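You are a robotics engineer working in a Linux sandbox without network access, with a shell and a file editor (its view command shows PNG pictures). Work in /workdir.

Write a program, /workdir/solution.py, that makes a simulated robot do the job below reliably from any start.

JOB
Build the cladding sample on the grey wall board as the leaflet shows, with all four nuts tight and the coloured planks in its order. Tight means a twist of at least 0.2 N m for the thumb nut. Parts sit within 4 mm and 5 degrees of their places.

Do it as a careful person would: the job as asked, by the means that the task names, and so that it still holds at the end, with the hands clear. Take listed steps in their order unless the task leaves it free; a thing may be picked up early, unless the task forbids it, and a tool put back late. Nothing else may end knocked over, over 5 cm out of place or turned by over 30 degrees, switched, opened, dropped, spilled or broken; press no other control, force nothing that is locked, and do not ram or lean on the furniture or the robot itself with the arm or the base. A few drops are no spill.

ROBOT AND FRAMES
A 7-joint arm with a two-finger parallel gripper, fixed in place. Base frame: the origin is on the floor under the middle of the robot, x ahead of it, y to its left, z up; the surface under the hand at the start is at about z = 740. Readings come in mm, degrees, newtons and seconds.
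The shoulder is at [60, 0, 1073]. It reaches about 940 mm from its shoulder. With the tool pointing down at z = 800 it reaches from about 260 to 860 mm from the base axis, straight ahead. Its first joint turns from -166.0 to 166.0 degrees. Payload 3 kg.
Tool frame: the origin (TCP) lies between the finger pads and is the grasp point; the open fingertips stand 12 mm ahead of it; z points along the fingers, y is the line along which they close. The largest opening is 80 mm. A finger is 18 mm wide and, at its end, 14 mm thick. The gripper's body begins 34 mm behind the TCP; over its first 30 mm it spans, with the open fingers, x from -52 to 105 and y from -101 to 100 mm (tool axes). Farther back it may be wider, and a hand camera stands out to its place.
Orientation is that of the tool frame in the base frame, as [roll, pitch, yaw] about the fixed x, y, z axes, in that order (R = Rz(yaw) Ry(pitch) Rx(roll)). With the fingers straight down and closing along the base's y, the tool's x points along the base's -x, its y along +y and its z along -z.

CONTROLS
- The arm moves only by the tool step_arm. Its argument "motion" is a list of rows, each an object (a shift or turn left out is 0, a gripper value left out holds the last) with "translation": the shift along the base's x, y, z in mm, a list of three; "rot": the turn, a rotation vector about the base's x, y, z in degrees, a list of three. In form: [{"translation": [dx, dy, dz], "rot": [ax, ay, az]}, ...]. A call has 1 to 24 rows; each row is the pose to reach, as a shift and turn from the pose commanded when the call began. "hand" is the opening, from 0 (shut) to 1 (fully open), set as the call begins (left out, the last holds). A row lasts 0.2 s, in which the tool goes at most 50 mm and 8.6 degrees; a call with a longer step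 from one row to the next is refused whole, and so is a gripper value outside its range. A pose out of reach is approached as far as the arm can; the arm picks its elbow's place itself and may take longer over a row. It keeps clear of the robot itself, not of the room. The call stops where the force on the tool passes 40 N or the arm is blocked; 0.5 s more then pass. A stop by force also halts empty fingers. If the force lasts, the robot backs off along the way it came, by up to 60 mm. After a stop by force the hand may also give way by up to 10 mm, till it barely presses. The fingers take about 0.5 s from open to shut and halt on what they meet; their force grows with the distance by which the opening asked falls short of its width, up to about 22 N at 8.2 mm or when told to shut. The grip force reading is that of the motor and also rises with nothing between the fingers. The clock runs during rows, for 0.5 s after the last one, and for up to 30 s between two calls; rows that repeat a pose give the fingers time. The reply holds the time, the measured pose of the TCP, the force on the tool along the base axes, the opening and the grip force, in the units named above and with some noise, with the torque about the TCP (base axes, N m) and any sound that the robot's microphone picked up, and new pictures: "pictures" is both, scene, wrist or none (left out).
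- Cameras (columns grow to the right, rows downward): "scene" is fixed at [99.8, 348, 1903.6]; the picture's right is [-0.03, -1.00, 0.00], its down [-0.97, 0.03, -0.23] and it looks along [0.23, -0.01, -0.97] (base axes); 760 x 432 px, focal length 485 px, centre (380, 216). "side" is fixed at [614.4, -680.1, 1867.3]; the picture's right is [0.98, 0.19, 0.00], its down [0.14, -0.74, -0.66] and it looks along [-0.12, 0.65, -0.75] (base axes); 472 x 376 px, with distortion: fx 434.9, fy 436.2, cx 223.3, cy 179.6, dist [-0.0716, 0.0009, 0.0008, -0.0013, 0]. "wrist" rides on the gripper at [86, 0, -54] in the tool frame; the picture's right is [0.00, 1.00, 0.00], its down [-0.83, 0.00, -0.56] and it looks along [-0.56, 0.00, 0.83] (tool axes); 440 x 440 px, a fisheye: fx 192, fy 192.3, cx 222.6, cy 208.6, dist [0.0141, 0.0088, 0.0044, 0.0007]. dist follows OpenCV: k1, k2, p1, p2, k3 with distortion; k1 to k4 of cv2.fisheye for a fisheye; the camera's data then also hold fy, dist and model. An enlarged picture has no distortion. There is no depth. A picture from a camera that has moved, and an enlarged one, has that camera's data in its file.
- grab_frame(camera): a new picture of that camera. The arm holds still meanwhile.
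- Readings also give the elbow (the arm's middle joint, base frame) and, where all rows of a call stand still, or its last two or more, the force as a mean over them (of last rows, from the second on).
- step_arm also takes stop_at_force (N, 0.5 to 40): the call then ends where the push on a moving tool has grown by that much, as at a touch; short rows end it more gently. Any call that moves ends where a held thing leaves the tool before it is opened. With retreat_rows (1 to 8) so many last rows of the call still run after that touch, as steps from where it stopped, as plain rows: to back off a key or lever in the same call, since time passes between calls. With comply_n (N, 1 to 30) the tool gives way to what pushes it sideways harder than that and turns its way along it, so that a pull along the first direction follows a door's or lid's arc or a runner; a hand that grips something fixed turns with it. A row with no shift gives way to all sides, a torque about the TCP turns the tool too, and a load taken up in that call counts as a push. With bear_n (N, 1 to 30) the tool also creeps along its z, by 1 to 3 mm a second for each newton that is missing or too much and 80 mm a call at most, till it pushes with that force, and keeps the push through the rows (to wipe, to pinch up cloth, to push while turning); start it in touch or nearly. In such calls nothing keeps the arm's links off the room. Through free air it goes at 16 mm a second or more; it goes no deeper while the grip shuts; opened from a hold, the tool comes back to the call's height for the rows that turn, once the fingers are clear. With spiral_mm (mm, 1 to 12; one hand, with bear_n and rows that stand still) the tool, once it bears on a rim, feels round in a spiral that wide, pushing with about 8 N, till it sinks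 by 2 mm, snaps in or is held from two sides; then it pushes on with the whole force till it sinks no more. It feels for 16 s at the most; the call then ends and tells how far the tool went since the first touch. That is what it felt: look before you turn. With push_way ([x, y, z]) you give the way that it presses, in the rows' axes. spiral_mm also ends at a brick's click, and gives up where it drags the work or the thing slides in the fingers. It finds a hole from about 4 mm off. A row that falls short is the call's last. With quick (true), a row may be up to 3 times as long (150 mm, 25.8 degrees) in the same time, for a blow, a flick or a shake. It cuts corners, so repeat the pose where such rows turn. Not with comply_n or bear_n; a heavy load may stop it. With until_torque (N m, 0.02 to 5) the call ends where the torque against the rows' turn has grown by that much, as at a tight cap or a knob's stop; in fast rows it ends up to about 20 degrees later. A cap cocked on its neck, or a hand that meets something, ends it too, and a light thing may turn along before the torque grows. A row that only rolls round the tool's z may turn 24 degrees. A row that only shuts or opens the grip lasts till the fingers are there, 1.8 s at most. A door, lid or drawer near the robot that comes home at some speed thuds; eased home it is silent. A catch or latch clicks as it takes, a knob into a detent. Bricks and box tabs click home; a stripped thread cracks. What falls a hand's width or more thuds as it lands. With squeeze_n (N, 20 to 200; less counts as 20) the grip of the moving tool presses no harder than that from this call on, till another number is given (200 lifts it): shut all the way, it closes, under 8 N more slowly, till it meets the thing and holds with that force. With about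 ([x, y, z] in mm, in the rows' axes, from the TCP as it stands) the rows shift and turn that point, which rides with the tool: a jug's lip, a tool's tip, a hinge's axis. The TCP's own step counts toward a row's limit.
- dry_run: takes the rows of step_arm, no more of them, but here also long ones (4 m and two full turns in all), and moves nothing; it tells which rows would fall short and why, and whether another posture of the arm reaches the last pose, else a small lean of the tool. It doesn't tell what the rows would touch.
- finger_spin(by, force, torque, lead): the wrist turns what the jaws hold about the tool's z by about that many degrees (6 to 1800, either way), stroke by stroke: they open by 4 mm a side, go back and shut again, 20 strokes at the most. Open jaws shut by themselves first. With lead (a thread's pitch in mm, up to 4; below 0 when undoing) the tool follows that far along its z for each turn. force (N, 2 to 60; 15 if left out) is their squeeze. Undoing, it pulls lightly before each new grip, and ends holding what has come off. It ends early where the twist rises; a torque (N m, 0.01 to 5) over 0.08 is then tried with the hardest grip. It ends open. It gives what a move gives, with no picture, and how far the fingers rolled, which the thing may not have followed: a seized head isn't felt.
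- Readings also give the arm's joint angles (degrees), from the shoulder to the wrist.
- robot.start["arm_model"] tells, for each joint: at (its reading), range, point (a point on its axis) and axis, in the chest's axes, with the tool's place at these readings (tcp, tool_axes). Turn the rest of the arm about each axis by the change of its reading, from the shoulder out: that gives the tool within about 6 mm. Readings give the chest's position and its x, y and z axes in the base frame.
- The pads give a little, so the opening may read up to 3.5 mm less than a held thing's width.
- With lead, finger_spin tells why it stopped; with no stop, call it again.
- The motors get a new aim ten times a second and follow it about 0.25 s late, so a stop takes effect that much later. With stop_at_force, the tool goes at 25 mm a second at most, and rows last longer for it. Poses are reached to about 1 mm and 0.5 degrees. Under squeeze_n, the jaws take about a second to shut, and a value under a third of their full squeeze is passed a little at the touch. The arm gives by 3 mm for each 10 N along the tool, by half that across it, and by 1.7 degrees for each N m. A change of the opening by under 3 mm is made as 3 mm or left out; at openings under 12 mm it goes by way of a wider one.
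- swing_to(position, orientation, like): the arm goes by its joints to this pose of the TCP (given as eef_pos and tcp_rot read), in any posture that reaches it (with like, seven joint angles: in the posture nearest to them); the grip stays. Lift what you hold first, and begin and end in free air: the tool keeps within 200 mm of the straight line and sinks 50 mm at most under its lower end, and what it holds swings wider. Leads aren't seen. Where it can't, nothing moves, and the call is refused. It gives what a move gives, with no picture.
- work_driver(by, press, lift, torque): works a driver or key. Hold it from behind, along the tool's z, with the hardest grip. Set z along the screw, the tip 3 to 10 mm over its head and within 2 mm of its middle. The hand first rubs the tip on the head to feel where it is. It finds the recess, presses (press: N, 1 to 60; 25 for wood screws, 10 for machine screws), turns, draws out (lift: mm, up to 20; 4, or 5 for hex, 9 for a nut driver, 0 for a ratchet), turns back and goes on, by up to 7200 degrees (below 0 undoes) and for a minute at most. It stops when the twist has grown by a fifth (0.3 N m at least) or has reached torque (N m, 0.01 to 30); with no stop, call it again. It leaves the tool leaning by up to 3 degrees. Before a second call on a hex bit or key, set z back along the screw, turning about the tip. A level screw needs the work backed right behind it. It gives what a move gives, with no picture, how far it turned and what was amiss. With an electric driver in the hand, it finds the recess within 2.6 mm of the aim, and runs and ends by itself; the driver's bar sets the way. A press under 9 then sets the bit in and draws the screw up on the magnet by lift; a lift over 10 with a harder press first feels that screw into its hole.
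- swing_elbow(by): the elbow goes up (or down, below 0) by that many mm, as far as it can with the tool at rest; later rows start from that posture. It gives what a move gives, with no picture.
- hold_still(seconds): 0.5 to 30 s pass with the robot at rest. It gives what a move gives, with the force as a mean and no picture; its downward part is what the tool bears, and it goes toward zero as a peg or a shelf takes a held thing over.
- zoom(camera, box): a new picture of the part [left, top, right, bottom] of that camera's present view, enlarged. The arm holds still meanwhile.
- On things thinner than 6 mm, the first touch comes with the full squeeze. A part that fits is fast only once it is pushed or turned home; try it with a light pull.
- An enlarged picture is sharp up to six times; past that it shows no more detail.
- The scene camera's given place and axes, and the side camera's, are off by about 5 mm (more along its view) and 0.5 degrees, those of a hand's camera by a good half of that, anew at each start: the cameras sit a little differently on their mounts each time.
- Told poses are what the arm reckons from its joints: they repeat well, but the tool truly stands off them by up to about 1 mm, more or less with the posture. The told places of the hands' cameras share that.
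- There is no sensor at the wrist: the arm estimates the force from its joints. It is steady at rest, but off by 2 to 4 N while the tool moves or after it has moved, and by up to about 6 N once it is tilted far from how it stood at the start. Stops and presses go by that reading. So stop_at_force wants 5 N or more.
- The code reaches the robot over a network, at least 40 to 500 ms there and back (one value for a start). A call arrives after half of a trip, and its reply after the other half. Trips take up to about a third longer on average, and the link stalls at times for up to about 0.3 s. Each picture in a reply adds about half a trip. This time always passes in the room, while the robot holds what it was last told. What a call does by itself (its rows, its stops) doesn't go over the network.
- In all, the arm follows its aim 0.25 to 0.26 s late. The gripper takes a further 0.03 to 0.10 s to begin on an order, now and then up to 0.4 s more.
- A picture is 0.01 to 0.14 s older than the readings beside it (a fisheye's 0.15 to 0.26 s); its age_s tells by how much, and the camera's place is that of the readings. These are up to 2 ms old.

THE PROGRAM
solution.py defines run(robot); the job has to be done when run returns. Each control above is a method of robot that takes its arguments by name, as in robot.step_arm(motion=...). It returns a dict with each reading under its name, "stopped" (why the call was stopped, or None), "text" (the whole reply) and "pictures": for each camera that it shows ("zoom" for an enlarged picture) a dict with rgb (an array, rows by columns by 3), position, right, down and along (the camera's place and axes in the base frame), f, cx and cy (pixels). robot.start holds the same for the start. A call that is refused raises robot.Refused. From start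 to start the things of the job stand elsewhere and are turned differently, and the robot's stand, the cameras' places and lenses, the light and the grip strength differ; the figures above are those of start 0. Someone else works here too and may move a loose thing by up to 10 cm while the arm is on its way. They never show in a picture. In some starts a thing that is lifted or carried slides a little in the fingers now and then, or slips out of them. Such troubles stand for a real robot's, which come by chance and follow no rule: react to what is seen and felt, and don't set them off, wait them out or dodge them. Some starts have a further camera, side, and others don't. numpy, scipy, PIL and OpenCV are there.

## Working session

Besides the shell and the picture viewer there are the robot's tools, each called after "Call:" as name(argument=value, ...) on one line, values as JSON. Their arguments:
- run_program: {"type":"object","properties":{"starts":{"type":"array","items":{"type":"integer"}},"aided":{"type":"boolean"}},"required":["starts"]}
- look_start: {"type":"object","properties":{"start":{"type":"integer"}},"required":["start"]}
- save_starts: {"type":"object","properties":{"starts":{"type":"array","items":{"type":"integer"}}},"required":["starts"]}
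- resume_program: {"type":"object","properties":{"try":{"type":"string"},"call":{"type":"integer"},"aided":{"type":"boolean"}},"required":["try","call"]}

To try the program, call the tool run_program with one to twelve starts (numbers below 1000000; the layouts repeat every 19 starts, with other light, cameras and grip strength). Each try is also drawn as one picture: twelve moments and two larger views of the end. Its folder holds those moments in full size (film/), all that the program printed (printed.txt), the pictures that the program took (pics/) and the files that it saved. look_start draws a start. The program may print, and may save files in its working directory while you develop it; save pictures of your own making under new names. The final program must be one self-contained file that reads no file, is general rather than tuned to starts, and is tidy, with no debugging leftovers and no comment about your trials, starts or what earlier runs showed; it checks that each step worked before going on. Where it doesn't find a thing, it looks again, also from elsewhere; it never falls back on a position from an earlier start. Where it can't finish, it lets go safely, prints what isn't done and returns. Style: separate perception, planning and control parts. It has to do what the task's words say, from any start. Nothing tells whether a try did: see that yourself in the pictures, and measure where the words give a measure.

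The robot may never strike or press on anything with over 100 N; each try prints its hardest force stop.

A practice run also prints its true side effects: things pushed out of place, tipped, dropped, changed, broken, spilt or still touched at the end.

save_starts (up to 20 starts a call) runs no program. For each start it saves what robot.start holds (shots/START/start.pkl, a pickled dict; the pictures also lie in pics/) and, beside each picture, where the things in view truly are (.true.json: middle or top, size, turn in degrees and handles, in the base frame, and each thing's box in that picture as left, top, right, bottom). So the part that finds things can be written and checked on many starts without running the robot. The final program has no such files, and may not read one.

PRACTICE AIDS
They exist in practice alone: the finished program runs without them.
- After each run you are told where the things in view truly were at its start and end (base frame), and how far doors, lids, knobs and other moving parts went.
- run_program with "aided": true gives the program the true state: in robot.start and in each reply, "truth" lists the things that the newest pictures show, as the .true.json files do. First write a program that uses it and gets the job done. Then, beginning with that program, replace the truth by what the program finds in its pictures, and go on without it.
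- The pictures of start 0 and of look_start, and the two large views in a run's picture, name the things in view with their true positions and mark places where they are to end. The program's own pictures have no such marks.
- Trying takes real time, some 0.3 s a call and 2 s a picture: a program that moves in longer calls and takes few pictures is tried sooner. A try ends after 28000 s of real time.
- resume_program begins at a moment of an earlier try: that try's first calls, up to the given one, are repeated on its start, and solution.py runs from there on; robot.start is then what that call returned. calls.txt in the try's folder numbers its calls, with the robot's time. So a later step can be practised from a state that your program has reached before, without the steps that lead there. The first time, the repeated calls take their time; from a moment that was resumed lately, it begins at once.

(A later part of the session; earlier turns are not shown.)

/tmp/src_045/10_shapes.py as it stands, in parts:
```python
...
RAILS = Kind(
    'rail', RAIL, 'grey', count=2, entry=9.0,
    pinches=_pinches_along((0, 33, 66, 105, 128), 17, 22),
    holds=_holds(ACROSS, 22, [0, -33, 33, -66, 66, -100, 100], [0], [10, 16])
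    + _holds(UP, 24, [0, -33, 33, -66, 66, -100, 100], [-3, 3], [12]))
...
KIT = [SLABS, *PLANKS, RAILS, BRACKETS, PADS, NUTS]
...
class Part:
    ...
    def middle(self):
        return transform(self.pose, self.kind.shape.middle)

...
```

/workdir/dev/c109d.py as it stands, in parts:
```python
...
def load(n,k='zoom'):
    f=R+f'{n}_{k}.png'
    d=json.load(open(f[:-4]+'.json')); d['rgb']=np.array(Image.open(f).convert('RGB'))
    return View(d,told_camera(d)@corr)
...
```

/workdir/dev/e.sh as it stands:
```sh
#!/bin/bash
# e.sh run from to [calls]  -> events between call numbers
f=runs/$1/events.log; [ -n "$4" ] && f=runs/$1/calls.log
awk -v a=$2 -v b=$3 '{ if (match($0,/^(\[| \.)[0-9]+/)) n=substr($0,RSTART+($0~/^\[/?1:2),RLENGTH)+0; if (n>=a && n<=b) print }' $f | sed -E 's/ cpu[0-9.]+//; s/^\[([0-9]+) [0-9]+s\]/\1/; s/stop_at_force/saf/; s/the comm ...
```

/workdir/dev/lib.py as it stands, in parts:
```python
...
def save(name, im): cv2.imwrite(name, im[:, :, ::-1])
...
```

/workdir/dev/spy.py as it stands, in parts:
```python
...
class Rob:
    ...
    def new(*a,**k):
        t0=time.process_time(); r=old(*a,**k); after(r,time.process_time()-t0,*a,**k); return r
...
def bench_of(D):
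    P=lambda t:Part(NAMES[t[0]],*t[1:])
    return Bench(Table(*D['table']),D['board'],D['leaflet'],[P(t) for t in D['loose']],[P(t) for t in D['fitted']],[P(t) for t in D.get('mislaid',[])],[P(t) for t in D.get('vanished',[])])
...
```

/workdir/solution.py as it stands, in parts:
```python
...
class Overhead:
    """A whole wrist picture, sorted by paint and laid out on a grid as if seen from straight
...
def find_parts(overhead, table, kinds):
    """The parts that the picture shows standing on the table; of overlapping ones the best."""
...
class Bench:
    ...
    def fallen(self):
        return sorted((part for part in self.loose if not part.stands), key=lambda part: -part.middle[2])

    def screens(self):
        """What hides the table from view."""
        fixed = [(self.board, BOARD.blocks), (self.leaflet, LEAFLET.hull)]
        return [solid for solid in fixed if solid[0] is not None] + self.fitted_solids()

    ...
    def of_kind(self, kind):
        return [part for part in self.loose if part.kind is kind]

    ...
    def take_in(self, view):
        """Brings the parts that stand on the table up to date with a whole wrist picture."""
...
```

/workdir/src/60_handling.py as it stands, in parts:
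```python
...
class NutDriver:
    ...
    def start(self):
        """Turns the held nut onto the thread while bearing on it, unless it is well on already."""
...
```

```bash
cd /workdir; ls runs/048_start57 | grep -E "^s[0-9]" | head -5; ls runs/048_start57 | grep -vE "^(s|v)[0-9]"; python3 - <<'E'
import sys,glob,pickle
sys.path.insert(0,'dev')
import numpy as np, spy
for f in sorted(glob.glob('runs/048_start57/s*.pkl'))[:40:3]:
    try:
        b=spy.bench_of(pickle.load(open(f,'rb')))
    except Exception as e:
        b=spy.bench_of(f)
    print(f,[np.round(p.middle[:2]).tolist() for p in b.loose if p.kind.name=='thumb nut'])
E
python3 - <<'E'
import pickle,glob
f=glob.glob('/workdir/shots/0/start.pkl')
s=pickle.load(open(f[0],'rb')); print(s['arm_model'])
E
```

```text
s0031.pkl
s0051.pkl
s0068.pkl
s0086.pkl
s0102.pkl
calls.log
calls.txt
events.log
film
film.png
pics
printed.txt
solution.py
runs/048_start57/s0031.pkl [[282.0, 257.0], [202.0, 252.0], [218.0, 340.0], [371.0, 135.0]]
runs/048_start57/s0086.pkl [[371.0, 135.0], [218.0, 339.0], [203.0, 252.0], [283.0, 257.0]]
runs/048_start57/s0142.pkl [[371.0, 135.0], [218.0, 339.0], [203.0, 252.0], [283.0, 257.0]]
runs/048_start57/s0191.pkl [[371.0, 135.0], [218.0, 339.0], [203.0, 252.0], [283.0, 257.0]]
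runs/048_start57/s0247.pkl [[371.0, 135.0], [218.0, 339.0], [203.0, 252.0], [283.0, 257.0]]
runs/048_start57/s0302.pkl [[371.0, 135.0], [203.0, 252.0], [283.0, 257.0], [218.0, 340.0]]
runs/048_start57/s0378.pkl [[371.0, 135.0], [218.0, 340.0], [283.0, 257.0], [203.0, 252.0]]
runs/048_start57/s0628.pkl [[201.0, 252.0]]
runs/048_start57/s0687.pkl [[202.0, 253.0]]
runs/048_start57/s0755.pkl [[201.0, 253.0]]
runs/048_start57/s0812.pkl [[202.0, 253.0]]
runs/048_start57/s0881.pkl [[201.0, 252.0]]
runs/048_start57/s0944.pkl [[202.0, 253.0]]
runs/048_start57/s1019.pkl [[201.0, 252.0]]
{'at': [61.49, -6.95, 1.68, 128.8, 0.25, 58.14, 63.05], 'range': [[-164.0, 164.0], [-99.0, 99.0], [-164.0, 164.0], [6.0, 174.0], [-164.0, 164.0], [-33.0, 179.0], [-209.0, 119.0]], 'point': [[60.0, 0.0, 0.0], [60.0, 0.0, 0.0], [41.7, -33.6, 313.7], [78.7, 39.5, 323.7], [246.0, 369.2, 191.1], [246.0, 369.2, 191.1], [285.9, 447.6, 84.1]], 'axis': [[0.0, 0.0, 1.0], [-0.8788, 0.4773, 0.0], [-0.0578, -0.1063, 0.9927], [-0.8923, 0.4514, -0.0036], [0.3852, 0.7571, -0.5277], [-0.8912, 0.4535, 0.0002], [-0.0001, 0.0003, -1.0]], 'slides': [False, False, False, False, False, False, False], 'tcp': [285.9, 447.7, -15.9], 'tool_axes': [[-1.0, 0.0004, 0.0001], [0.0004, 1.0, 0.0003], [-0.0001, 0.0003, -1.0]]}
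```

```bash
cd /workdir; ls runs/048_start63 | grep -E "^v00(7|8)|^v01(0|1|2)" | head -40; dev/e.sh 048_start63 60 102 calls | cut -c1-200 | grep -v "^ .[0-9]* swing_to" | grep -v "^swing"; python3 - <<'E'
import sys,glob,pickle
sys.path.insert(0,'dev')
import numpy as np, spy
for f in sorted(glob.glob('runs/048_start63/s*.pkl'))[:8]:
    try:
        b=spy.bench_of(pickle.load(open(f,'rb')))
    except Exception as e:
        b=spy.bench_of(f)
    print(f,[(np.round(p.middle).tolist(),round(float(np.degrees(np.arctan2(p.pose[1,0],p.pose[0,0]))))) for p in b.loose if p.kind.name=='rail'],[(p.kind.name,np.round(p.middle).tolist()) for p in b.vanished])
E
```

```text
v0084_all.jpg
v0084_all.pkl
v0084_round0a.jpg
v0084_round0a.pkl
v0084_round0b.jpg
v0084_round0b.pkl
v0084_round1a.jpg
v0084_round1a.pkl
v0084_round1b.jpg
v0084_round1b.pkl
v0084_round2a.jpg
v0084_round2a.pkl
v0084_round2b.jpg
v0084_round2b.pkl
v0084_round3a.jpg
v0084_round3a.pkl
v0084_round3b.jpg
v0084_round3b.pkl
v0119_all.jpg
v0119_all.pkl
v0119_round0a.jpg
v0119_round0a.pkl
v0119_round0b.jpg
v0119_round0b.pkl
v0119_round1a.jpg
v0119_round1a.pkl
v0119_round1b.jpg
v0119_round1b.pkl
v0119_round2a.jpg
v0119_round2a.pkl
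v0119_round2b.jpg
v0119_round2b.pkl
v0119_round3a.jpg
v0119_round3a.pkl
v0119_round3b.jpg
v0119_round3b.pkl
v0121_all.jpg
v0121_all.pkl
v0122_close.jpg
v0122_close.pkl
 .60  2  p[404.0, 546.3, 858.1] w39.0 g26 F[-1.2, 0.7, 0.0] T0.05 q[59, 32, -1, 106, 1, 42, 35]  
 .61  4  p[403.9, 546.4, 858.5] w39.0 g26 F[-0.8, -1.1, -0.1] T0.10 q[72, 30, -15, 117, -16, 18, 53]  
 .62  4  p[404.4, 546.0, 858.4] w39.0 g26 F[-1.5, 0.4, -0.1] T-0.05 q[83, 36, -22, 106, -23, 42, 63]  
62 INJECT drop pad
 .63  3 {'hand': 0.66} p[404.4, 546.0, 858.4] w53.1 g0 F[-1.5, 0.2, 0.2] T-0.05 q[83, 36, -22, 106, -23, 42, 63]  
 .64  3 {'hand': 0.0} p[404.4, 546.0, 858.4] w0.0 g20 F[-1.6, 0.5, 0.2] T-0.06 q[83, 36, -22, 106, -23, 42, 63]  
64 SETBACK the pad slipped (injected) at 409.9 543.3 845.8 5.8 -29.3 -69.5
 .65  3 {'saf': 20.0} p[404.4, 546.1, 870.2] w0.0 g20 F[-1.6, 0.8, 0.0] T-0.08 q[83, 34, -22, 106, -23, 43, 62]  
65 feel False off[0.2 -0.1 -0.1] w0.0
 .66  4  p[403.9, 546.0, 928.1] w0.0 g21 F[-1.2, -0.1, -0.3] T-0.01 q[84, 28, -23, 106, -23, 49, 60]  
 .67  8 {'hand': 1.0} p[391.1, 298.4, 1040.4] w80.0 g0 F[-0.8, 1.5, 0.7] T0.01 q[73, -18, -30, 140, -11, 56, 6]  
 .71  8 {'hand': 1.0} p[411.1, 552.7, 930.6] w80.0 g0 F[-0.3, -0.1, 0.8] T-0.09 q[50, 28, 9, 102, -6, 51, -6]  
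 .74  11 {'hand': 1.0} p[417.7, 541.8, 930.5] w80.0 g0 F[-0.6, 1.4, 0.2] T0.02 q[59, 26, -3, 104, 2, 50, 68]  
 .77  22 {'hand': 1.0} p[398.9, 549.7, 930.6] w80.0 g0 F[0.5, -0.3, 0.7] T-0.02 q[38, 27, 22, 104, -13, 50, -81]  
 .82  9 {'hand': 1.0} p[398.4, 539.7, 929.7] w80.0 g0 F[-0.5, 0.7, 0.7] T0.12 q[45, 25, 14, 107, -8, 49, -144]  
84 round at 407.7 544.2 740.0
84 FOUND pad m0.91 mid[412.6 543.6 766.3] up[-0.9 -0.3 10.0] stands False
84 take_in missing []
84 take_in missing ['rail']
84 ADVANCE pad
84 rescue roll2 lay incl0 roll0 up[-0.9 0.0 10.0]
84 plan pad table c0.6 tilt-2 tw54 s0.00 w58 p5.0 at 412.3 544.0 761.3 -69.0 376.2 578.3 741.9 -68.8
 .85  14 {'hand': 0.85} p[413.8, 544.4, 848.1] w67.8 g0 F[-1.0, -0.4, 1.4] T0.14 q[60, 35, -4, 103, 5, 44, -58]  
86 rescue roll2 lay incl0 roll0 up[-0.9 -0.0 10.0]
86 plan pad table c0.6 tilt-2 tw54 s0.00 w58 p5.0 at 412.7 544.3 761.3 -69.4 376.2 578.3 741.9 -69.2
 .87  2 {'hand': 0.85} p[413.8, 544.3, 848.0] w67.8 g0 F[-1.2, -0.5, 1.3] T0.14 q[60, 35, -4, 103, 5, 44, -58]  
 .88  10 {'saf': 10.0} p[413.9, 544.3, 803.7] w67.8 g0 F[-0.1, 0.8, 0.9] T0.12 q[60, 40, -3, 102, 5, 40, -57]  
 .89  6 {'saf': 10.0} p[413.9, 544.4, 775.5] w67.8 g0 F[-0.3, 0.7, 3.5] T0.02 q[60, 43, -4, 101, 6, 38, -58]  
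89 feel False off[0.7 0.3 0.1] w67.8
 .90  3 {'hand': 0.0} p[413.5, 544.2, 775.6] w57.9 g26 F[0.3, 0.6, 4.3] T0.05 q[60, 43, -4, 101, 6, 38, -59]  
 .91  2  p[413.3, 544.1, 777.4] w57.9 g26 F[-0.6, 0.7, 0.5] T-0.07 q[60, 43, -4, 102, 6, 38, -58]  
 .92  1 {'saf': 10.0} p[413.4, 544.2, 777.5] w57.9 g26 F[-0.5, 0.7, 0.5] T-0.07 q[60, 43, -4, 102, 6, 38, -58]  
92 feel False off[0.2 0.1 -0.6] w57.9
 .93  3 {'saf': 20.0} p[413.1, 543.6, 789.8] w57.9 g26 F[-0.2, 0.7, 0.2] T-0.10 q[60, 41, -4, 102, 6, 38, -58]  
93 feel False off[-0.1 -0.5 -0.3] w57.9
 .94  2  p[413.1, 543.9, 802.7] w57.9 g25 F[-0.4, 0.7, -0.3] T-0.01 q[60, 40, -4, 102, 6, 40, -58]  
 .95  3  p[376.2, 578.2, 780.4] w57.9 g26 F[-0.8, 0.7, 0.7] T0.03 q[65, 43, -4, 100, 4, 37, -52]  
96 inhand pad d[0.2 0.0 -0.8 0.0 -0.5 1.7] sup0.96 n159
 .97  2  p[377.0, 579.1, 778.3] w57.9 g26 F[-1.5, -0.6, 6.9] T0.00 q[65, 44, -4, 100, 4, 37, -53]  
 .98  9 {'saf': 7.0} p[377.2, 579.3, 776.9] w57.9 g26 F[-0.8, -0.1, 2.2] T-0.05 q[65, 44, -4, 100, 4, 37, -53] stopped in row 4: the force on the tool changed by as much as was aske 
98 feel True off[0.2 0.2 23.8] w57.9
 .99  3 {'hand': 0.85} p[376.8, 577.9, 776.8] w67.8 g0 F[-0.9, 0.5, 1.1] T0.04 q[65, 44, -4, 100, 4, 37, -53]  
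 .100  6 {'saf': 20.0} p[376.5, 578.1, 806.3] w67.8 g0 F[-0.9, 1.0, -0.9] T-0.26 q[65, 40, -4, 101, 3, 39, -53]  
100 feel False off[-0.4 -1.3 -0.6] w67.8
100 SETBACK the pad was left to settle at 377.2 579.4 763.6 3.2 4.7 -69.5
 .101  3 {'saf': 20.0} p[376.2, 578.0, 817.9] w67.8 g0 F[0.2, 0.6, 0.1] T-0.13 q[65, 39, -4, 101, 3, 40, -53]  
101 feel False off[-0.7 -1.4 -1.0] w67.8
 .102  4  p[376.4, 578.2, 876.5] w67.8 g0 F[-0.9, 0.1, -0.2] T-0.03 q[64, 33, -3, 102, 2, 46, -52]  
runs/048_start63/s0029.pkl [([302.0, 469.0, 752.0], 46), ([572.0, 210.0, 752.0], 50)] [('thumb nut', [116.0, 374.0, 748.0])]
runs/048_start63/s0049.pkl [([302.0, 469.0, 752.0], 46), ([572.0, 210.0, 752.0], 50)] [('thumb nut', [116.0, 374.0, 748.0])]
runs/048_start63/s0064.pkl [([302.0, 469.0, 752.0], 46), ([572.0, 210.0, 752.0], 50)] [('thumb nut', [116.0, 374.0, 748.0])]
runs/048_start63/s0084.pkl [([572.0, 210.0, 752.0], 50)] [('thumb nut', [116.0, 374.0, 748.0]), ('thumb nut', [265.0, 271.0, 748.0]), ('pad', [408.0, 544.0, 850.0])]
runs/048_start63/s0100.pkl [([572.0, 210.0, 752.0], 50)] [('thumb nut', [116.0, 374.0, 748.0]), ('thumb nut', [265.0, 271.0, 748.0]), ('pad', [408.0, 544.0, 850.0])]
runs/048_start63/s0119.pkl [([572.0, 210.0, 752.0], 50)] [('thumb nut', [116.0, 374.0, 748.0]), ('thumb nut', [265.0, 271.0, 748.0]), ('pad', [408.0, 544.0, 850.0]), ('pad', [377.0, 579.0, 769.0])]
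runs/048_start63/s0127.pkl [([572.0, 210.0, 752.0], 50)] [('thumb nut', [116.0, 374.0, 748.0]), ('thumb nut', [265.0, 271.0, 748.0]), ('pad', [408.0, 544.0, 850.0]), ('pad', [377.0, 579.0, 769.0])]
runs/048_start63/s0145.pkl [([572.0, 210.0, 752.0], 50)] [('thumb nut', [116.0, 374.0, 748.0]), ('thumb nut', [265.0, 271.0, 748.0]), ('pad', [408.0, 544.0, 850.0]), ('pad', [377.0, 579.0, 769.0]), ('pad', [369.0, 594.0, 745.0])]
```

```bash
cd /workdir; cat src/25_finding.py | sed -n 1,175p
```

```text
# ======================================================================================
# Perception: colours, and finding things on the table
# ======================================================================================

# Log ratios of red and of blue to green, against the grey of the hand.
TINTS = {'table': (0.20, -0.14), 'grey': (0.0, 0.0), 'blue': (-0.50, 0.52),
         'green': (-0.34, -0.18), 'red': (0.78, -0.15), 'yellow': (0.15, -0.56)}
LEAST_MATCH = 0.5
PALM_PATCH = grid(10.0, 2.0, (0, 3, 0), (0, 0, 0.5)) + (30.0, 0.0, -52.0)


def tint_and_light(levels):
    logs = np.log(levels + 8.0)
    return logs[..., [0, 2]] - logs[..., 1:2], logs.mean(-1)


def soft_step(values):
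    return 0.5 + 0.5 * np.tanh(values)


class Overhead:
    """A whole wrist picture, sorted by paint and laid out on a grid as if seen from straight
    above. A layer of it shows rightly what lies at that layer's height over the table."""

    def __init__(self, view, screens=(), cell=2.0, centre=None, radius=None):
        self.view, self.screens, self.cell = view, list(screens), cell
        self.centre = view.eye if centre is None else centre
        self.radius = radius or 1.35 * (view.eye[2] - TABLE_Z)
        steps = np.arange(-self.radius - 130.0, self.radius + 131.0, cell)
        x, y = np.meshgrid(self.centre[0] + steps, self.centre[1] + steps, indexing='ij')
        self.points = np.dstack([x, y, np.full_like(x, TABLE_Z)])
        self.paints = self._sort_paints()
        self._pixels, self._layers = {}, {}

    def _open_pixels(self):
        """Where the picture shows the table's plane, not hidden by any screen."""
        view = self.view
        pixels = np.dstack(np.meshgrid(*(np.arange(1.5, size, 4.0) for size in view.lens.size)))
        rays = view.lens.rays(pixels).reshape(-1, 3) @ view.camera[:3, :3].T
        ends = view.eye + rays * (TABLE_Z - view.eye[2]) / np.minimum(rays[:, 2:], -0.05)
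        seen = (view.sees(ends, self.screens) & (rays[:, 2] < -0.3)).reshape(pixels.shape[:2])
        seen &= view.lens.covers(pixels, 4.0)
        return cv2.resize(seen.astype(np.float32), view.rgb.shape[1::-1]) > 0.9

    def _sort_paints(self):
        view, seen = self.view, self._open_pixels()
        tint, light = tint_and_light(view.levels)
        tint -= np.median(view.sample(tint, view.project(transform(view.tool, PALM_PATCH))[None])[0], 0)
        misses = np.stack([np.linalg.norm(tint - wanted, axis=2) for wanted in TINTS.values()])
        tablelike = seen & (misses[0] < 0.1)
        if tablelike.any():
            misses[0] = np.linalg.norm(tint - np.median(tint[tablelike], axis=0), axis=2)
        shares = np.exp(-(misses - misses.min(0)) / 0.04)
        paints = dict(zip(TINTS, shares / shares.sum(0)))
        paints['sure table'] = seen & (misses[0] < 0.08)
        light -= np.median(light[paints['sure table'] if paints['sure table'].any() else seen])
        bright = soft_step((light - 0.58) / 0.12)
        paints.update(white=paints['grey'] * bright, black=paints['grey'] * (1.0 - bright), seen=1.0,
                      brass=np.maximum(paints['yellow'], soft_step((light - 0.9) / 0.12)))
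        return {name: (share * seen).astype(np.float32) for name, share in paints.items()}

    def layer(self, paint, height=0.0):
        height = 4.0 * round(height / 4.0)
        if height not in self._pixels:
            self._pixels[height] = self.view.project(self.points + height * UP)
        if (paint, height) not in self._layers:
            self._layers[paint, height] = self.view.sample(self.paints[paint], self._pixels[height])
        return self._layers[paint, height]

    def share(self, paint, points):
        """How much of these points shows the paint."""
        return float(self.view.sample(self.paints[paint], self.view.project(points)[None]).mean())

    def is_near(self, points):
        return np.linalg.norm((points - self.centre)[..., :2], axis=-1) < self.radius

    def matches(self, paint, stencil, table, stride, yaws):
        """Places on the table where the stencil may fit the paint, with score and yaw for each."""
        on_table = table.holds(self.points)
        levels, level_of = np.unique(4.0 * np.round(stencil.inside[:, 2] / 4.0), return_inverse=True)
        layers = [self.layer(paint, level) for level in levels]
        shown = (ndimage.uniform_filter(layers[0], 7) > 0.3) & on_table & self.is_near(self.points)
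        places = stride * np.argwhere(shown[::stride, ::stride])
        stack = np.stack(layers + [np.minimum(self.layer(paint), layers[-1])]) * on_table
        points = np.vstack([stencil.inside, stencil.around])
        border = int(np.linalg.norm(points, axis=1).max() / self.cell) + 2
        stack = np.pad(stack, ((0, 0), (border, border), (border, border)))
        strides = np.array([stack.shape[2], 1])
        starts = (places + border) @ strides
        planes = np.r_[level_of, np.full(len(stencil.around), len(levels))] * stack[0].size
        weights = np.r_[np.full(len(stencil.inside), 1.0 / len(stencil.inside)),
                        np.full(len(stencil.around), -1.0 / len(stencil.around))].astype(np.float32)
        offsets = [np.round(transform(turn('z', yaw), points)[:, :2] / self.cell).astype(int)
                   @ strides + planes for yaw in yaws]
        scores = np.array([stack.take(starts[:, None] + offset) @ weights for offset in offsets])
        return self.points[tuple(places.T)], scores.max(0), yaws[scores.argmax(0)]


Stencil = namedtuple('Stencil', 'rest inside around')


def make_stencil(shape, rest, most=110):
    """Points on the upper and lower faces of a shape resting on the table, and points around it."""
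    rest = shift(*-transform(rest, shape.middle)[:2], -transform(rest, shape.corners)[:, 2].min()) @ rest
    cells = grid(shape.radius + 12.0, 2.0)
    heights = np.arange(1.0, transform(rest, shape.corners)[:, 2].max(), 2.0)
    filled = np.array([shape.fills(transform(inverse(rest), cells + z * UP)) for z in heights])
    covered = filled.any(0).reshape(int(np.sqrt(len(cells))), -1)
    depth = (ndimage.distance_transform_edt(covered) - ndimage.distance_transform_edt(~covered)).ravel()
    faces = heights[filled.argmax(0)], heights[::-1][filled[::-1].argmax(0)]
    inside = np.vstack([(cells + face[:, None] * UP)[depth > 1.5] for face in faces])
    shuffle = np.random.default_rng(0).permutation
    return Stencil(rest, shuffle(inside)[:most], shuffle(cells[np.abs(depth + 3.5) < 1.0])[:most])


@functools.cache
def upright_stencil(kind):
    return make_stencil(kind.shape, np.eye(4))


def refine(view, kind, pose, span, screens=()):
    """The edge fit of a part near the pose, tried either way round if its ends differ."""
    middle = transform(pose, kind.shape.middle)
    swing = 0.0 if kind is NUTS else min(8.0, np.degrees(span / kind.shape.radius))
    poses = [pose] + [about(middle, turn('z', 180.0)) @ pose] * (kind.turns == 1)
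    fits = [fit_pose([view], kind.shape, locate_near(view, kind.shape, guess, span, swing, screens),
                     screens=screens) for guess in poses]
    return max(fits, key=lambda fit: fit.support)


def candidates(overhead, table, kind, stencil):
    """Parts of this kind that both the colours and the edges of the picture speak for."""
    view, stride = overhead.view, 4 if kind is WALL_BOARD else 2
    span = {1: 360.0, 2: 180.0}.get(kind.turns, 0.1)
    yaws = np.arange(0.0, span, np.degrees(3.0 * stride / kind.shape.radius))
    points, scores, yaws = overhead.matches(kind.paint, stencil, table, stride, yaws)
    for _ in range(kind.count + 3):
        if not len(scores) or scores.max() < 0.55:
            return
        index = scores.argmax()
        pose = flat(*points[index], yaws[index])
        fit = refine(view, kind, pose @ stencil.rest, 3.0 * stride, overhead.screens)
        match = float(scores[index] * fit.support)
        if match > LEAST_MATCH and overhead.share('seen', transform(pose, stencil.inside)) > 0.8:
            yield Part(kind, fit.pose, match, view.scale(points[index]))
        offsets = transform(inverse(flat(*points[index], yaws[index])), points)
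        scores[(np.abs(offsets) < np.abs(stencil.around).max(0) + 6.0).all(1)] = 0.0


def find_parts(overhead, table, kinds):
    """The parts that the picture shows standing on the table; of overlapping ones the best."""
    found = []
    options = [part for kind in kinds for part in candidates(overhead, table, kind, upright_stencil(kind))]
    for part in sorted(options, key=lambda part: -part.match):
        if not any(part.overlaps(other) for other in found):
            found.append(part)
    return found


def find_leaflet(overhead, table):
    """The pose of the leaflet, which stands on the table and faces the robot."""
    across = np.linspace(-208.0, 208.0, 27)
    sheet = transform(LEAFLET_LEAN, [(x, y, 0.0) for x in across for y in (5.0, 14.0, 60.0, 120.0)])
    around = np.array([(x, -8.0, 0.0) for x in across] + [(side * 222.0, y, 0.0) for side in (-1, 1)
                                                          for y in np.arange(0.0, 30.0, 4.0)])
    yaws = bearing(table.pose[:3, 0]) + np.arange(-45.0, 45.0, 1.5)
    points, scores, yaws = overhead.matches('white', Stencil(None, sheet, around), table, 2, yaws)
    if not len(scores) or scores.max() < 0.4:
        return None
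    pose = flat(*points[scores.argmax()], yaws[scores.argmax()]) @ LEAFLET_LEAN
    return fit_pose([overhead.view], LEAFLET, pose, screens=overhead.screens).pose
```

```bash
cd /workdir; cat dev/spy.py | sed -n 1,200p | grep -n "def \|pickle" | head -50; python3 - <<'E'
from PIL import Image
ims=[Image.open(f'/workdir/runs/048_start63/{n}.jpg').convert('RGB').resize((440,440)) for n in ['v0084_round0a','v0084_round2a','v0119_round0a','v0121_all']]
W=Image.new('RGB',(1760,440))
for i,m in enumerate(ims): W.paste(m,(440*i,0))
W.save('/tmp/a.png')
E
```

```text
5:    def __init__(s,r,n=0): s.r=r; s.n=n; s.start=r.start; s.Refused=r.Refused; s.t=r.start['time']
6:    def __getattr__(s,name):
8:        def g(**k):
17:def log(m,f=None):
19:def f2(v): return ' '.join('%.1f'%x for x in v)
20:def wrapf(obj,name,after):
22:    def new(*a,**k):
25:def tilt(t): return np.degrees(np.arccos(np.clip(-t[2,2],-1,1)))*np.sign(t[2,0])
27:def keep(tag,view,items):
30:    v=copy.copy(view); v._responses={}; v.__dict__.pop('levels',None); pickle.dump((v,[(getattr(i[0],'members',None) and 'G' or [k.name for k in KIT+[WALL_BOARD] if k.shape is i[0]][0],i[1]) for i in items]),open(n+'.pkl','wb'))
31:def state(job):
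35:def bench_of(D):
38:def restore(job,D):
44:def install():
45:    def m(r,dt,b,kind,*a):
50:    def h(r,dt,view,held,*_):
53:    def fp(r,dt,views,shape,pose,*a,**k): last['fit']=r; last['pose']=pose; last['view']=views[0]; last['shape']=shape
55:    def rf(r,dt,view,kind,pose,*a):
58:    def sb(r,dt,s,view,screens):
62:    def mb(r,dt,s,parts,*a):
65:    def ar(r,dt,s,p):
68:    def ti(r,dt,b,view): log('take_in cpu%.1f missing %s'%(dt,[k.name for k in b.missing()])); keep('all',view,[(p.kind.shape,p.pose) for p in b.loose])
70:    def fe(r,dt,a,target,*_): log('feel %s off[%s] w%.1f'%(r,f2((a.pose-target)[:3,3]),a.width))
72:    def lr(r,dt,s,point):
75:    def ff(r,dt,pairs,table,kind,*a):
80:    def sw(r,dt,a,pose,part=1.0): log('swing %.2f off %.1f/%.1f q%s'%(part,distance(a.pose,pose),angle_between(a.pose,pose),np.round(a.joints)),f='calls.log')
82:    def br(r,dt,d,t): log('bears %s yawleft%.0f z%.1f'%(r,wrap(tool_yaw(d.arm.aim)-d.last),d.arm.pose[2,3]))
84:    def sf(r,dt,d,t): log('firm %.2f %s turned%.0f'%(t,r,wrap(d.first-tool_yaw(d.arm.pose),90)))
87:    def give(job,e): log('GIVEUP '+''.join(traceback.format_exception(e))); gu(job,e)
90:    def carry(h,target,height):
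104:    def adv(job,kind):
105:        pickle.dump(state(job),open('s%04d.pkl'%R[0].n,'wb')); log('ADVANCE '+kind.name); return old(job,kind)
108:    def rec(job,s):
109:        pickle.dump(dict(state(job),setback=(str(s),isinstance(s,Mislaid) and (s.part.kind.name,s.part.pose))),open('s%04d.pkl'%R[0].n,'wb')); log('SETBACK '+str(s)+(' at '+f2(six(s.part.pose)) if isinstance(s,Mislaid) else '')); return old2(job,s)
111:def main(robot,resume=None,drops=None):
123:        def doubting(s,parts,freedom):
139:            job=Job(r); D=pickle.load(open(resume,'rb')); restore(job,D)
```

View /tmp/a.png

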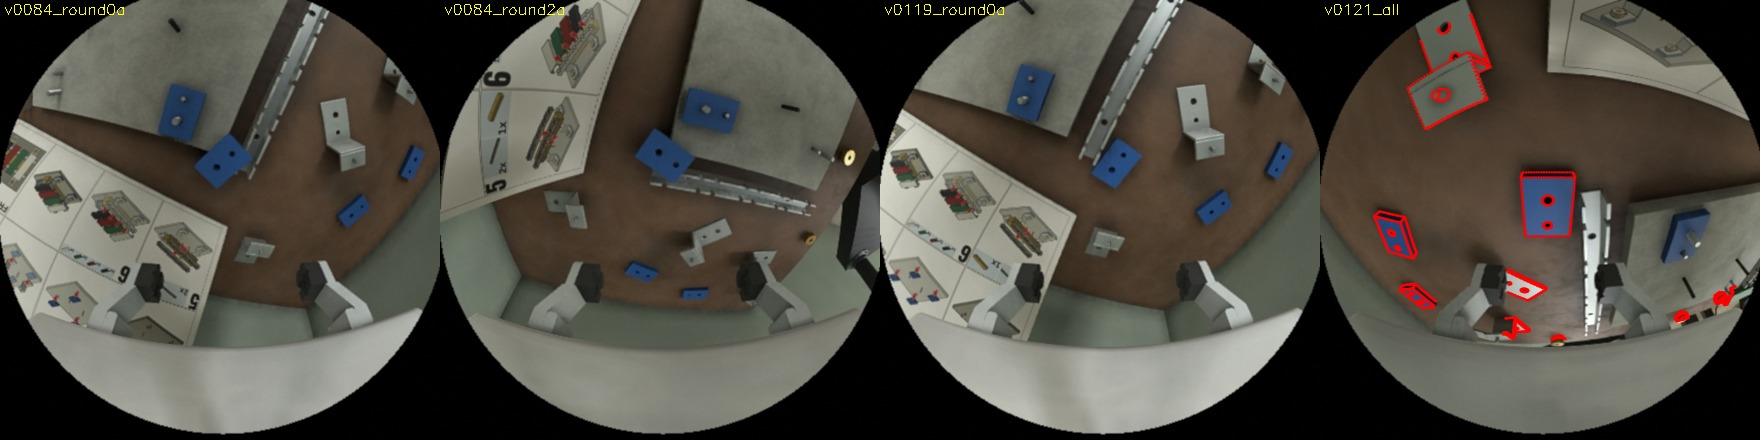

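```bash
cd /workdir; cat > /tmp/t63.py <<'E'
import sys,glob,pickle
sys.path.insert(0,'dev'); sys.path.insert(0,'.')
import numpy as np, spy
from solution import *
import solution as S
b=spy.bench_of(pickle.load(open('runs/048_start63/s0064.pkl','rb')))
b2=spy.bench_of(pickle.load(open('runs/048_start63/s0084.pkl','rb')))
b.loose+=[p for p in b2.loose if not p.stands]
show=lambda ps:[(p.kind.name,np.round(p.middle[:2]).tolist(),round(p.match,2),round(p.detail,2)) for p in ps]
print(show(b.loose))
for n in ['v0084_round0a','v0084_round2a','v0119_round0a','v0119_round1a','v0119_round2a','v0119_round3a']:
    v=pickle.load(open(f'runs/048_start63/{n}.pkl','rb'))[0]
    o=Overhead(v,b.screens()+[p.solid for p in b.fallen()])
    print(n,'seen',show(find_parts(o,b.table,KIT)))
    b.take_in(v); print('  rails',show(b.of_kind(RAILS)))
E
python3 /tmp/t63.py; sed -n 1,60p src/10_shapes.py | head -5; grep -n "def overlaps" -A8 src/*.py
```

```text
[('thumb nut', [315.0, 166.0], 0.97, 0.53), ('bracket', [127.0, 496.0], 0.98, 0.59), ('bracket', [12.0, 514.0], 0.91, 0.58), ('pad', [92.0, 659.0], 0.9, 0.51), ('bracket', [430.0, 714.0], 0.87, 0.39), ('rail', [302.0, 469.0], 0.71, 0.52), ('white plank', [663.0, 111.0], 0.99, 0.55), ('black plank', [610.0, 44.0], 0.96, 0.58), ('red plank', [778.0, 225.0], 0.93, 0.45), ('thumb nut', [411.0, 123.0], 0.85, 0.54), ('slab', [732.0, -45.0], 0.83, 0.52), ('rail', [572.0, 210.0], 0.77, 0.52), ('green plank', [477.0, 27.0], 0.75, 0.6), ('thumb nut', [265.0, 271.0], 0.93, 1.36), ('thumb nut', [115.0, 373.0], 0.67, 0.89), ('pad', [231.0, 714.0], 1.0, 1.27), ('bracket', [249.0, 563.0], 0.85, 1.29), ('pad', [413.0, 544.0], 0.91, 1.16)]
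v0084_round0a seen [('pad', [231.0, 713.0], 0.99, 0.52), ('bracket', [250.0, 562.0], 0.93, 0.69), ('bracket', [429.0, 715.0], 0.84, 0.55)]
  rails []
v0084_round2a seen [('bracket', [250.0, 564.0], 0.93, 0.57), ('pad', [232.0, 716.0], 0.93, 0.48), ('bracket', [430.0, 718.0], 0.92, 0.6), ('thumb nut', [263.0, 271.0], 0.74, 0.53), ('black plank', [329.0, 485.0], 0.58, 0.67)]
  rails []
v0119_round0a seen [('pad', [232.0, 715.0], 1.0, 0.56), ('pad', [92.0, 661.0], 0.99, 0.53), ('pad', [370.0, 595.0], 0.97, 0.75), ('bracket', [250.0, 564.0], 0.9, 0.74), ('bracket', [430.0, 717.0], 0.88, 0.58)]
  rails []
v0119_round1a seen [('pad', [370.0, 594.0], 0.99, 0.77), ('bracket', [430.0, 716.0], 0.95, 0.64), ('bracket', [250.0, 563.0], 0.92, 0.86), ('rail', [304.0, 473.0], 0.66, 0.75)]
  rails []
v0119_round2a seen [('pad', [232.0, 715.0], 0.93, 0.53), ('bracket', [430.0, 717.0], 0.89, 0.65), ('bracket', [250.0, 564.0], 0.89, 0.61), ('pad', [370.0, 595.0], 0.88, 0.74)]
  rails []
v0119_round3a seen [('pad', [369.0, 594.0], 1.0, 0.76), ('bracket', [430.0, 717.0], 0.92, 0.81), ('pad', [231.0, 715.0], 0.92, 0.59), ('thumb nut', [229.0, 395.0], 0.54, 0.49), ('bracket', [237.0, 581.0], 0.53, 0.61), ('bracket', [128.0, 495.0], 0.53, 0.48)]
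  rails []

# ======================================================================================
# Shapes of the kit's parts and of the hand
# ======================================================================================

src/10_shapes.py:324:    def overlaps(self, other):
src/10_shapes.py-325-        return Boxes([self.solid]).gap(Boxes([other.solid])) < -2.0
src/10_shapes.py-326-
src/10_shapes.py-327-
src/10_shapes.py-328-def finger_blocks(opening):
src/10_shapes.py-329-    """The two fingers in the tool frame, as steps that thicken toward the hand."""
src/10_shapes.py-330-    steps = [(9.0, 14.0, -4, FINGER_TIP), (9.5, 16.5, -10, -4), (10.0, 20.0, -17, -10),
src/10_shapes.py-331-             (10.5, 26.5, -34, -17)]
src/10_shapes.py-332-    half = opening / 2
```

```bash
cd /workdir; sed -n 100,160p dev/spy.py; cat dev/use.sh; grep -n "missed_holds\|within_reach\|free_grips" src/*.py
```

```text
            raise Mislaid('the %s slipped (injected)'%k,part)
        return co(h,target,height)
    Handler._carry_over=carry
    old=Job._advance
    def adv(job,kind):
        pickle.dump(state(job),open('s%04d.pkl'%R[0].n,'wb')); log('ADVANCE '+kind.name); return old(job,kind)
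    Job._advance=adv
    old2=Job._recover
    def rec(job,s):
        pickle.dump(dict(state(job),setback=(str(s),isinstance(s,Mislaid) and (s.part.kind.name,s.part.pose))),open('s%04d.pkl'%R[0].n,'wb')); log('SETBACK '+str(s)+(' at '+f2(six(s.part.pose)) if isinstance(s,Mislaid) else '')); return old2(job,s)
    Job._recover=rec
def main(robot,resume=None,drops=None):
    install(); n=0; T0[0]=time.time()
    if drops=='random':
        g=np.random.default_rng(int(abs(np.asarray(robot.start['pictures']['wrist']['rgb'],int).sum())))
        for k,ns in dict(pad=(1,4),bracket=(1,4),nut=(1,4),slab=(1,),rail=(1,),plank=(1,4)).items():
            for i in ns: DROPS[k,i]=(g.uniform(.2,1),g.choice([0,0,30]),0)
    elif drops=='hard':
        g=np.random.default_rng(int(abs(np.asarray(robot.start['pictures']['wrist']['rgb'],int).sum())))
        for k,ns in dict(nut=(2,),slab=(1,),rail=(1,),plank=(2,),bracket=(3,)).items():
            for i in ns: DROPS[k,i]=(g.uniform(.1,.9),40,g.choice([0,20]) if k in('nut','bracket') else 0,g.choice([-28,28,0]))
    elif drops=='doubt':
        mob=Scout.measure_on_board
        def doubting(s,parts,freedom):
            fits=mob(s,parts,freedom)
            return [f._replace(support=.5) for f in fits] if freedom[0]==3.0 else fits
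        Scout.measure_on_board=doubting
    elif drops=='tumble':
        g=np.random.default_rng(int(abs(np.asarray(robot.start['pictures']['wrist']['rgb'],int).sum())))
        late=g.choice(['slab','rail','plank'])
        for k,ns in {'pad':(2,),'bracket':(1,5),late:(1 if late=='slab' else 2,)}.items():
            for i in ns: DROPS[k,i]=(g.uniform(.05,1),40,g.choice([-20,25,35]) if k in('pad','bracket') else 0,g.choice([-20,20,0]))
    elif drops=='brackets':
        Job.steps=[PADS,BRACKETS]
    elif drops: DROPS.update(drops)
    if resume and robot.start['time']>1: n=int(resume[-8:-4])
    r=R[0]=Rob(robot,n); t0=time.time()
    try:
        if n:
            job=Job(r); D=pickle.load(open(resume,'rb')); restore(job,D)
            try:
                if D.get('setback'): m,p=D['setback']; job._recover(Mislaid(m,Part(NAMES[p[0]],p[1])) if p else Setback(m))
                job.build()
            except Exception as e: job.give_up(e)
        else: lib.run(r)
    except BaseException as e:
        log(traceback.format_exc()); print('EXC',repr(e)[:200])
    print('calls',r.n,'real %.0f cpu %.0f'%(time.time()-t0,time.process_time()))
#!/bin/bash
# use.sh [runs/NNN_startX/s####.pkl|-] [drops expr]  -> dev wrapper as solution.py
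if [ -n "$1" ] && [ "$1" != "-" ]; then r=",resume='/workdir/$1'"; fi
if [ -n "$2" ]; then d=",drops=$2"; fi
printf "import sys; sys.path.insert(0,'/workdir/dev')\nimport spy\ndef run(robot): spy.main(robot$r$d)\n" > /workdir/solution.py
src/28_bench.py:21:    missed_holds: Counter = field(default_factory=Counter)
src/35_moves.py:33:    return within_reach(grips)
src/35_moves.py:36:def within_reach(grips):
src/35_moves.py:65:def free_grips(part, obstacles):
src/35_moves.py:86:    for grip, seat in itertools.product(free_grips(part, obstacles), seats):
src/35_moves.py:155:    return spots_for(bench, part, free_grips(part, obstacles), obstacles, good=good)
src/35_moves.py:195:    present = min((grip.cost for grip in free_grips(part, obstacles)), default=np.inf)
src/35_moves.py:206:        grips = free_grips(moved, obstacles)
src/35_moves.py:220:    for grip in (free_grips if part.is_upright else free_holds)(part, fixed)[:8]:
src/35_moves.py:236:            move = spots_for(bench, other, free_grips(other, obstacles), obstacles, tests=1000,
src/36_rescue.py:62:    for grip in within_reach(holds_on(part) if holds is None else holds):
src/36_rescue.py:186:                or spots_for(bench, part, free_grips(part, obstacles), obstacles))
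src/36_rescue.py:190:    holds = [grip._replace(cost=grip.cost + 4.0 * bench.missed_holds[kind, grip.width])
src/60_handling.py:49:        self.bench.missed_holds[kind, grip.width] += not part.stands
```

```bash
cd /workdir; cat src/36_rescue.py
```

```text
# ======================================================================================
# Planning: setting a fallen part back on its feet
# ======================================================================================

WAYS_UP = sphere(3000)
HOLD_TILTS = (0, 12, -12, 24, -22, 33, -30, 41)
LAYING_TILTS = (0, 15, -15, 28, -26, 38, -33, 46, -40, 54)
LAYING_ROLLS = (0, 12, -12, 24, -24)
HIGHEST_RELEASE = 30.0


@functools.cache
def hold_faces(kind):
    """For each hold, points on the two faces of the part that the fingers bear on."""
    faces = []
    for point, line, width in kind.holds:
        patch = point + grid(20.0, 2.0, *turn_between(UP, line)[:3, :2].T)
        sides = [patch + side * (width / 2 - 1.0) * line for side in (-1.0, 1.0)]
        faces.append([side[kind.shape.fills(side)] for side in sides])
    return faces


def is_between_pads(points):
    """Whether any of these points of the tool frame is where the shutting fingers meet it."""
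    return ((np.abs(points[:, 0]) < 9.0) & (points[:, 2] < FINGER_TIP - 1.0)).any()


def holds_on(part):
    """Grips on a part that lies any way, regardless of reach and room. The fingers may close a
    little askew, and so turn it."""
    kind, grips = part.kind, []
    floor = transform(part.pose, kind.shape.skin)[:, 2].min()
    for ((point, line, width), faces), side in itertools.product(zip(kind.holds, hold_faces(kind)), (-1, 1)):
        point, line = transform(part.pose, point), side * part.pose[:3, :3] @ line
        slope = np.degrees(np.arcsin(np.clip(line[2], -1.0, 1.0)))
        rolls = [roll for roll in {slope, 0.0, slope - 12.0, slope + 12.0, slope - 22.0, slope + 22.0}
                 if abs(roll - slope) < 23.0 and abs(roll) < 33.0]
        for roll, tilt in itertools.product(rolls, HOLD_TILTS):
            axes = turn('x', roll) @ turn('y', 180.0 + tilt)
            tool = flat(*point, bearing(line) - 90.0) @ axes @ shift(z=-5.0)
            slant = 12.0 * np.sin(np.radians(abs(roll - slope)))
            tips = fingertip_corners(width + 2 * slant + 8.0)
            tool = raised(tool, max(0.0, floor + 2.0 - transform(tool, tips)[:, 2].min()))
            aside, _, depth = transform(inverse(tool), point)
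            if (depth < FINGER_TIP - 0.5 and abs(aside) < 8.0
                    and all(is_between_pads(transform(inverse(tool) @ part.pose, face)) for face in faces)):
                turned = about(point, turn_between(line, tool[:3, 1])) @ part.pose
                held = inverse(tool) @ turned
                held[1, 3] -= transform(inverse(tool), point)[1]
                cost = (abs(tilt) / 14.0 + abs(roll) / 20.0 + abs(roll - slope) / 8.0 + (depth - 5.0) / 5.0
                        + np.linalg.norm(point - transform(part.pose, kind.shape.mass_centre)) / 35.0)
                grips.append(Grip(tool, held, width, slant, cost, -28.0 * tool[:3, 2]))
    return grips


def free_holds(part, obstacles, holds=None):
    """Those of the holds (all, if left out) for which the part itself and its surroundings leave
    room, the best first."""
    grips, blocks = [], part.kind.shape.blocks
    for grip in within_reach(holds_on(part) if holds is None else holds):
        if Boxes([(np.eye(4), finger_blocks(grip.width + 2.0))]).gap(Boxes([(grip.held, blocks)])) < 0.5:
            continue
        play, cost = room_for(grip.tool, grip.width + 2 * grip.play, obstacles, 5.0, grip.standoff)
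        hand = Hand(grip.width + 2 * (grip.play + play))
        if (cost < np.inf and hand.opening <= FULL_OPENING
                and hand.gap(way_down(grip.tool, grip.standoff), Boxes([(part.pose, blocks)])) > 1.0):
            grips.append(grip._replace(play=grip.play + play, cost=grip.cost + cost))
    return sorted(grips, key=lambda grip: grip.cost)


@functools.cache
def toppling(kind):
    """For each of the ways up in which a part may be let go on the table: how far from upright
    it may at worst come to rest, and how far it topples on the way."""
    ups, arms = WAYS_UP, kind.shape.mass_centre - kind.shape.skin
    for _ in range(300):
        arm = arms[(ups @ arms.T).argmax(1)]
        ups = unit(ups - np.radians(0.7) * _across(arm, ups))
    leans = np.degrees(np.arccos(np.clip(np.abs(ups[:, 2]) if kind.two_faced else ups[:, 2], -1, 1)))
    near = WAYS_UP @ WAYS_UP.T > np.cos(np.radians(6.0))
    return (near * leans).max(1), np.degrees(np.arccos(np.clip(_dot(ups, WAYS_UP)[:, 0], -1, 1)))


def is_righted(part, pose):
    """Whether the part, let go in this pose, comes to rest upright or nearer to that than now."""
    now, then = (toppling(part.kind)[0][(WAYS_UP @ one[2, :3]).argmax()] for one in (part.pose, pose))
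    return then < max(20.0, now - 20.0)


def ways_to_lay(kind, grip):
    """The cheapest poses over a spot in which to let go of a part in this grip, with their costs.
    A long part is laid flat on some face; a small one may be left to topple toward upright."""
    _, across, up = (grip.tool @ grip.held)[:3, :3].T
    faces = (up, -up, across, -across) if kind.is_long else (up,)
    tools = [turn_between(face, UP) @ moved_to(grip.tool, 0.0) for face in faces]
    if not kind.is_long:
        tools += [turn('z', tool_yaw(grip.tool)) @ turn('x', roll) @ turn('y', 180.0 + tilt)
                  for roll, tilt in itertools.product(LAYING_ROLLS, LAYING_TILTS)]
    tools = np.array(tools)
    poses = tools @ grip.held
    lowest = (poses[:, 2, :3] @ kind.shape.skin.T).min(1) + poses[:, 2, 3]
    drops = np.maximum(0.0, lowest + 2.0 - Hand(grip.width + 9.0).lowest(tools))
    leans, falls = (values[(poses[:, 2, :3] @ WAYS_UP.T).argmax(1)] for values in toppling(kind))
    costs = (leans / 5.0 + falls / 15.0 + drops / 5.0
             + 4.0 * (1.0 + tools[:, 2, 2]) + 3.0 * np.abs(tools[:, 2, 1]))
    costs[(drops > HIGHEST_RELEASE) | (tools[:, 2, 2] > -0.45)] = np.inf
    return [(costs[i], shift(*-transform(poses[i], kind.shape.middle)[:2], drops[i] - lowest[i]) @ poses[i])
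            for i in np.argsort(costs)[:4] if costs[i] < np.inf]


def plan_laying(bench, part, grips, obstacles):
    """The move that best lays the part on the table in one of these grips, or None."""
    options = [(grip.cost + cost, grip, lie) for grip in grips
               for cost, lie in ways_to_lay(part.kind, grip)]
    options.sort(key=lambda option: option[0])
    for _, grip, lie in options[:12] + options[12::max(1, len(options) // 20)]:
        if lie[2, 2] > 0.99 or not part.kind.is_long:
            move = spots_for(bench, part, [grip], obstacles, lie, 24.0 if lie[2, 2] > 0.99 else 40.0)
        else:
            move = spots_for(bench, part, [grip], obstacles, lie, 40.0, lambda target: plan_tipping(
                bench, Part(part.kind, plainest(part.kind, target)), obstacles))
        if move:
            return move
    return None


def plan_shifting(bench, part, grip, obstacles):
    """The move in this grip that takes a small part, lying as it does, to where the hand can lean
    far enough to right it; or None."""
    kind = part.kind
    lie = shift(*-part.middle[:2], -transform(part.pose, kind.shape.skin)[:, 2].min()) @ part.pose
    holds = sorted((hold for hold in holds_on(Part(kind, lie))
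                    if any(is_righted(part, way) for _, way in ways_to_lay(kind, hold))),
                   key=lambda hold: hold.cost)[:24]

    def good(target):
        way = target @ inverse(lie)
        there = [hold._replace(tool=way @ hold.tool, standoff=way[:3, :3] @ hold.standoff) for hold in holds]
        return len(free_holds(Part(kind, target), obstacles, there)) > len(holds) / 4

    return spots_for(bench, part, [grip], obstacles, lie, 40.0, good, 1000)


def plan_tipping(bench, part, obstacles):
    """A drag by the edge of its top that tips a long part over, toward upright; or None."""
    kind, corners = part.kind, transform(part.pose, part.kind.shape.corners)
    heights = np.sort(corners[:, 2]) - TABLE_Z
    height, lies_flat = heights[-1], heights[0] < 3.0 and heights[3] < heights[0] + 6.0
    if not kind.is_long or not lies_flat or height > 55.0:
        return None
    drags = []
    for side, back in itertools.product((-90.0, 90.0), (0.0, 180.0)):
        ahead = direction(bearing(part.pose[:3, 0]) + side)
        foot = np.r_[part.middle[:2], TABLE_Z] + ahead * ((corners - part.middle) @ ahead).max()
        tipped = plainest(kind, about(foot, turn_between(UP, ahead)) @ part.pose)
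        overlap = max(6.0, 0.27 * height)
        tool = tool_pose(foot + (9.0 - overlap) * ahead + (height + FINGER_TIP) * UP, bearing(ahead) + back)
        slide = (height + overlap + 6.0) * ahead
        tools = way_down(tool) + along(tool, slide - height * UP) + way_down(shift(*slide) @ tool)
        load = strain(tools).max()
        if (tipped[2, 2] > part.pose[2, 2] + 0.5 and load < 0.9 and Hand(0.0).gap(tools, obstacles) > 2.5
                and _is_free(bench.table, kind.shape, tipped, obstacles, 12.0)):
            drags.append(Drag(part, Grip(tool, None, 0.0, 0.0, load), slide, load))
    return min(drags, key=lambda drag: drag.cost, default=None)


def plan_way_out(hand, tool, obstacles):
    """The sideways shift after which a fallen part can be lifted without catching under anything."""
    def merit(slide):
        lifted = [raised(shift(*slide) @ tool, height) for height in range(5, 65, 5)]
        return (min(hand.gap(along(raised(tool, 3.0), slide), obstacles), 1.0)
                + min(hand.gap(lifted, obstacles), 2.5) - np.linalg.norm(slide) / 30.0)

    return max((length * direction(heading) for length in (0, 8, 16, 30) for heading in range(0, 360, 30)),
               key=merit)


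def plan_rescue(bench, part, seats):
    """The next move for a fallen part, or None: to a seat if it is upright, or else to the table."""
    kind, obstacles, move = part.kind, bench.obstacles(without=[part]), None
    if part.is_upright:
        seats = [seat for seat in seats if lies_on(part, bench.board @ seat)] or seats
        move = (plan_direct(bench, part, seats, obstacles)
                or spots_for(bench, part, free_grips(part, obstacles), obstacles))
    move = move or plan_tipping(bench, part, obstacles)
    if move:
        return move
    holds = [grip._replace(cost=grip.cost + 4.0 * bench.missed_holds[kind, grip.width])
             for grip in free_holds(part, obstacles)]
    move = plan_laying(bench, part, holds, obstacles)
    if move and not kind.is_long and not is_righted(part, move.target):
        return plan_shifting(bench, part, move.grip, obstacles) or move
    return move
```

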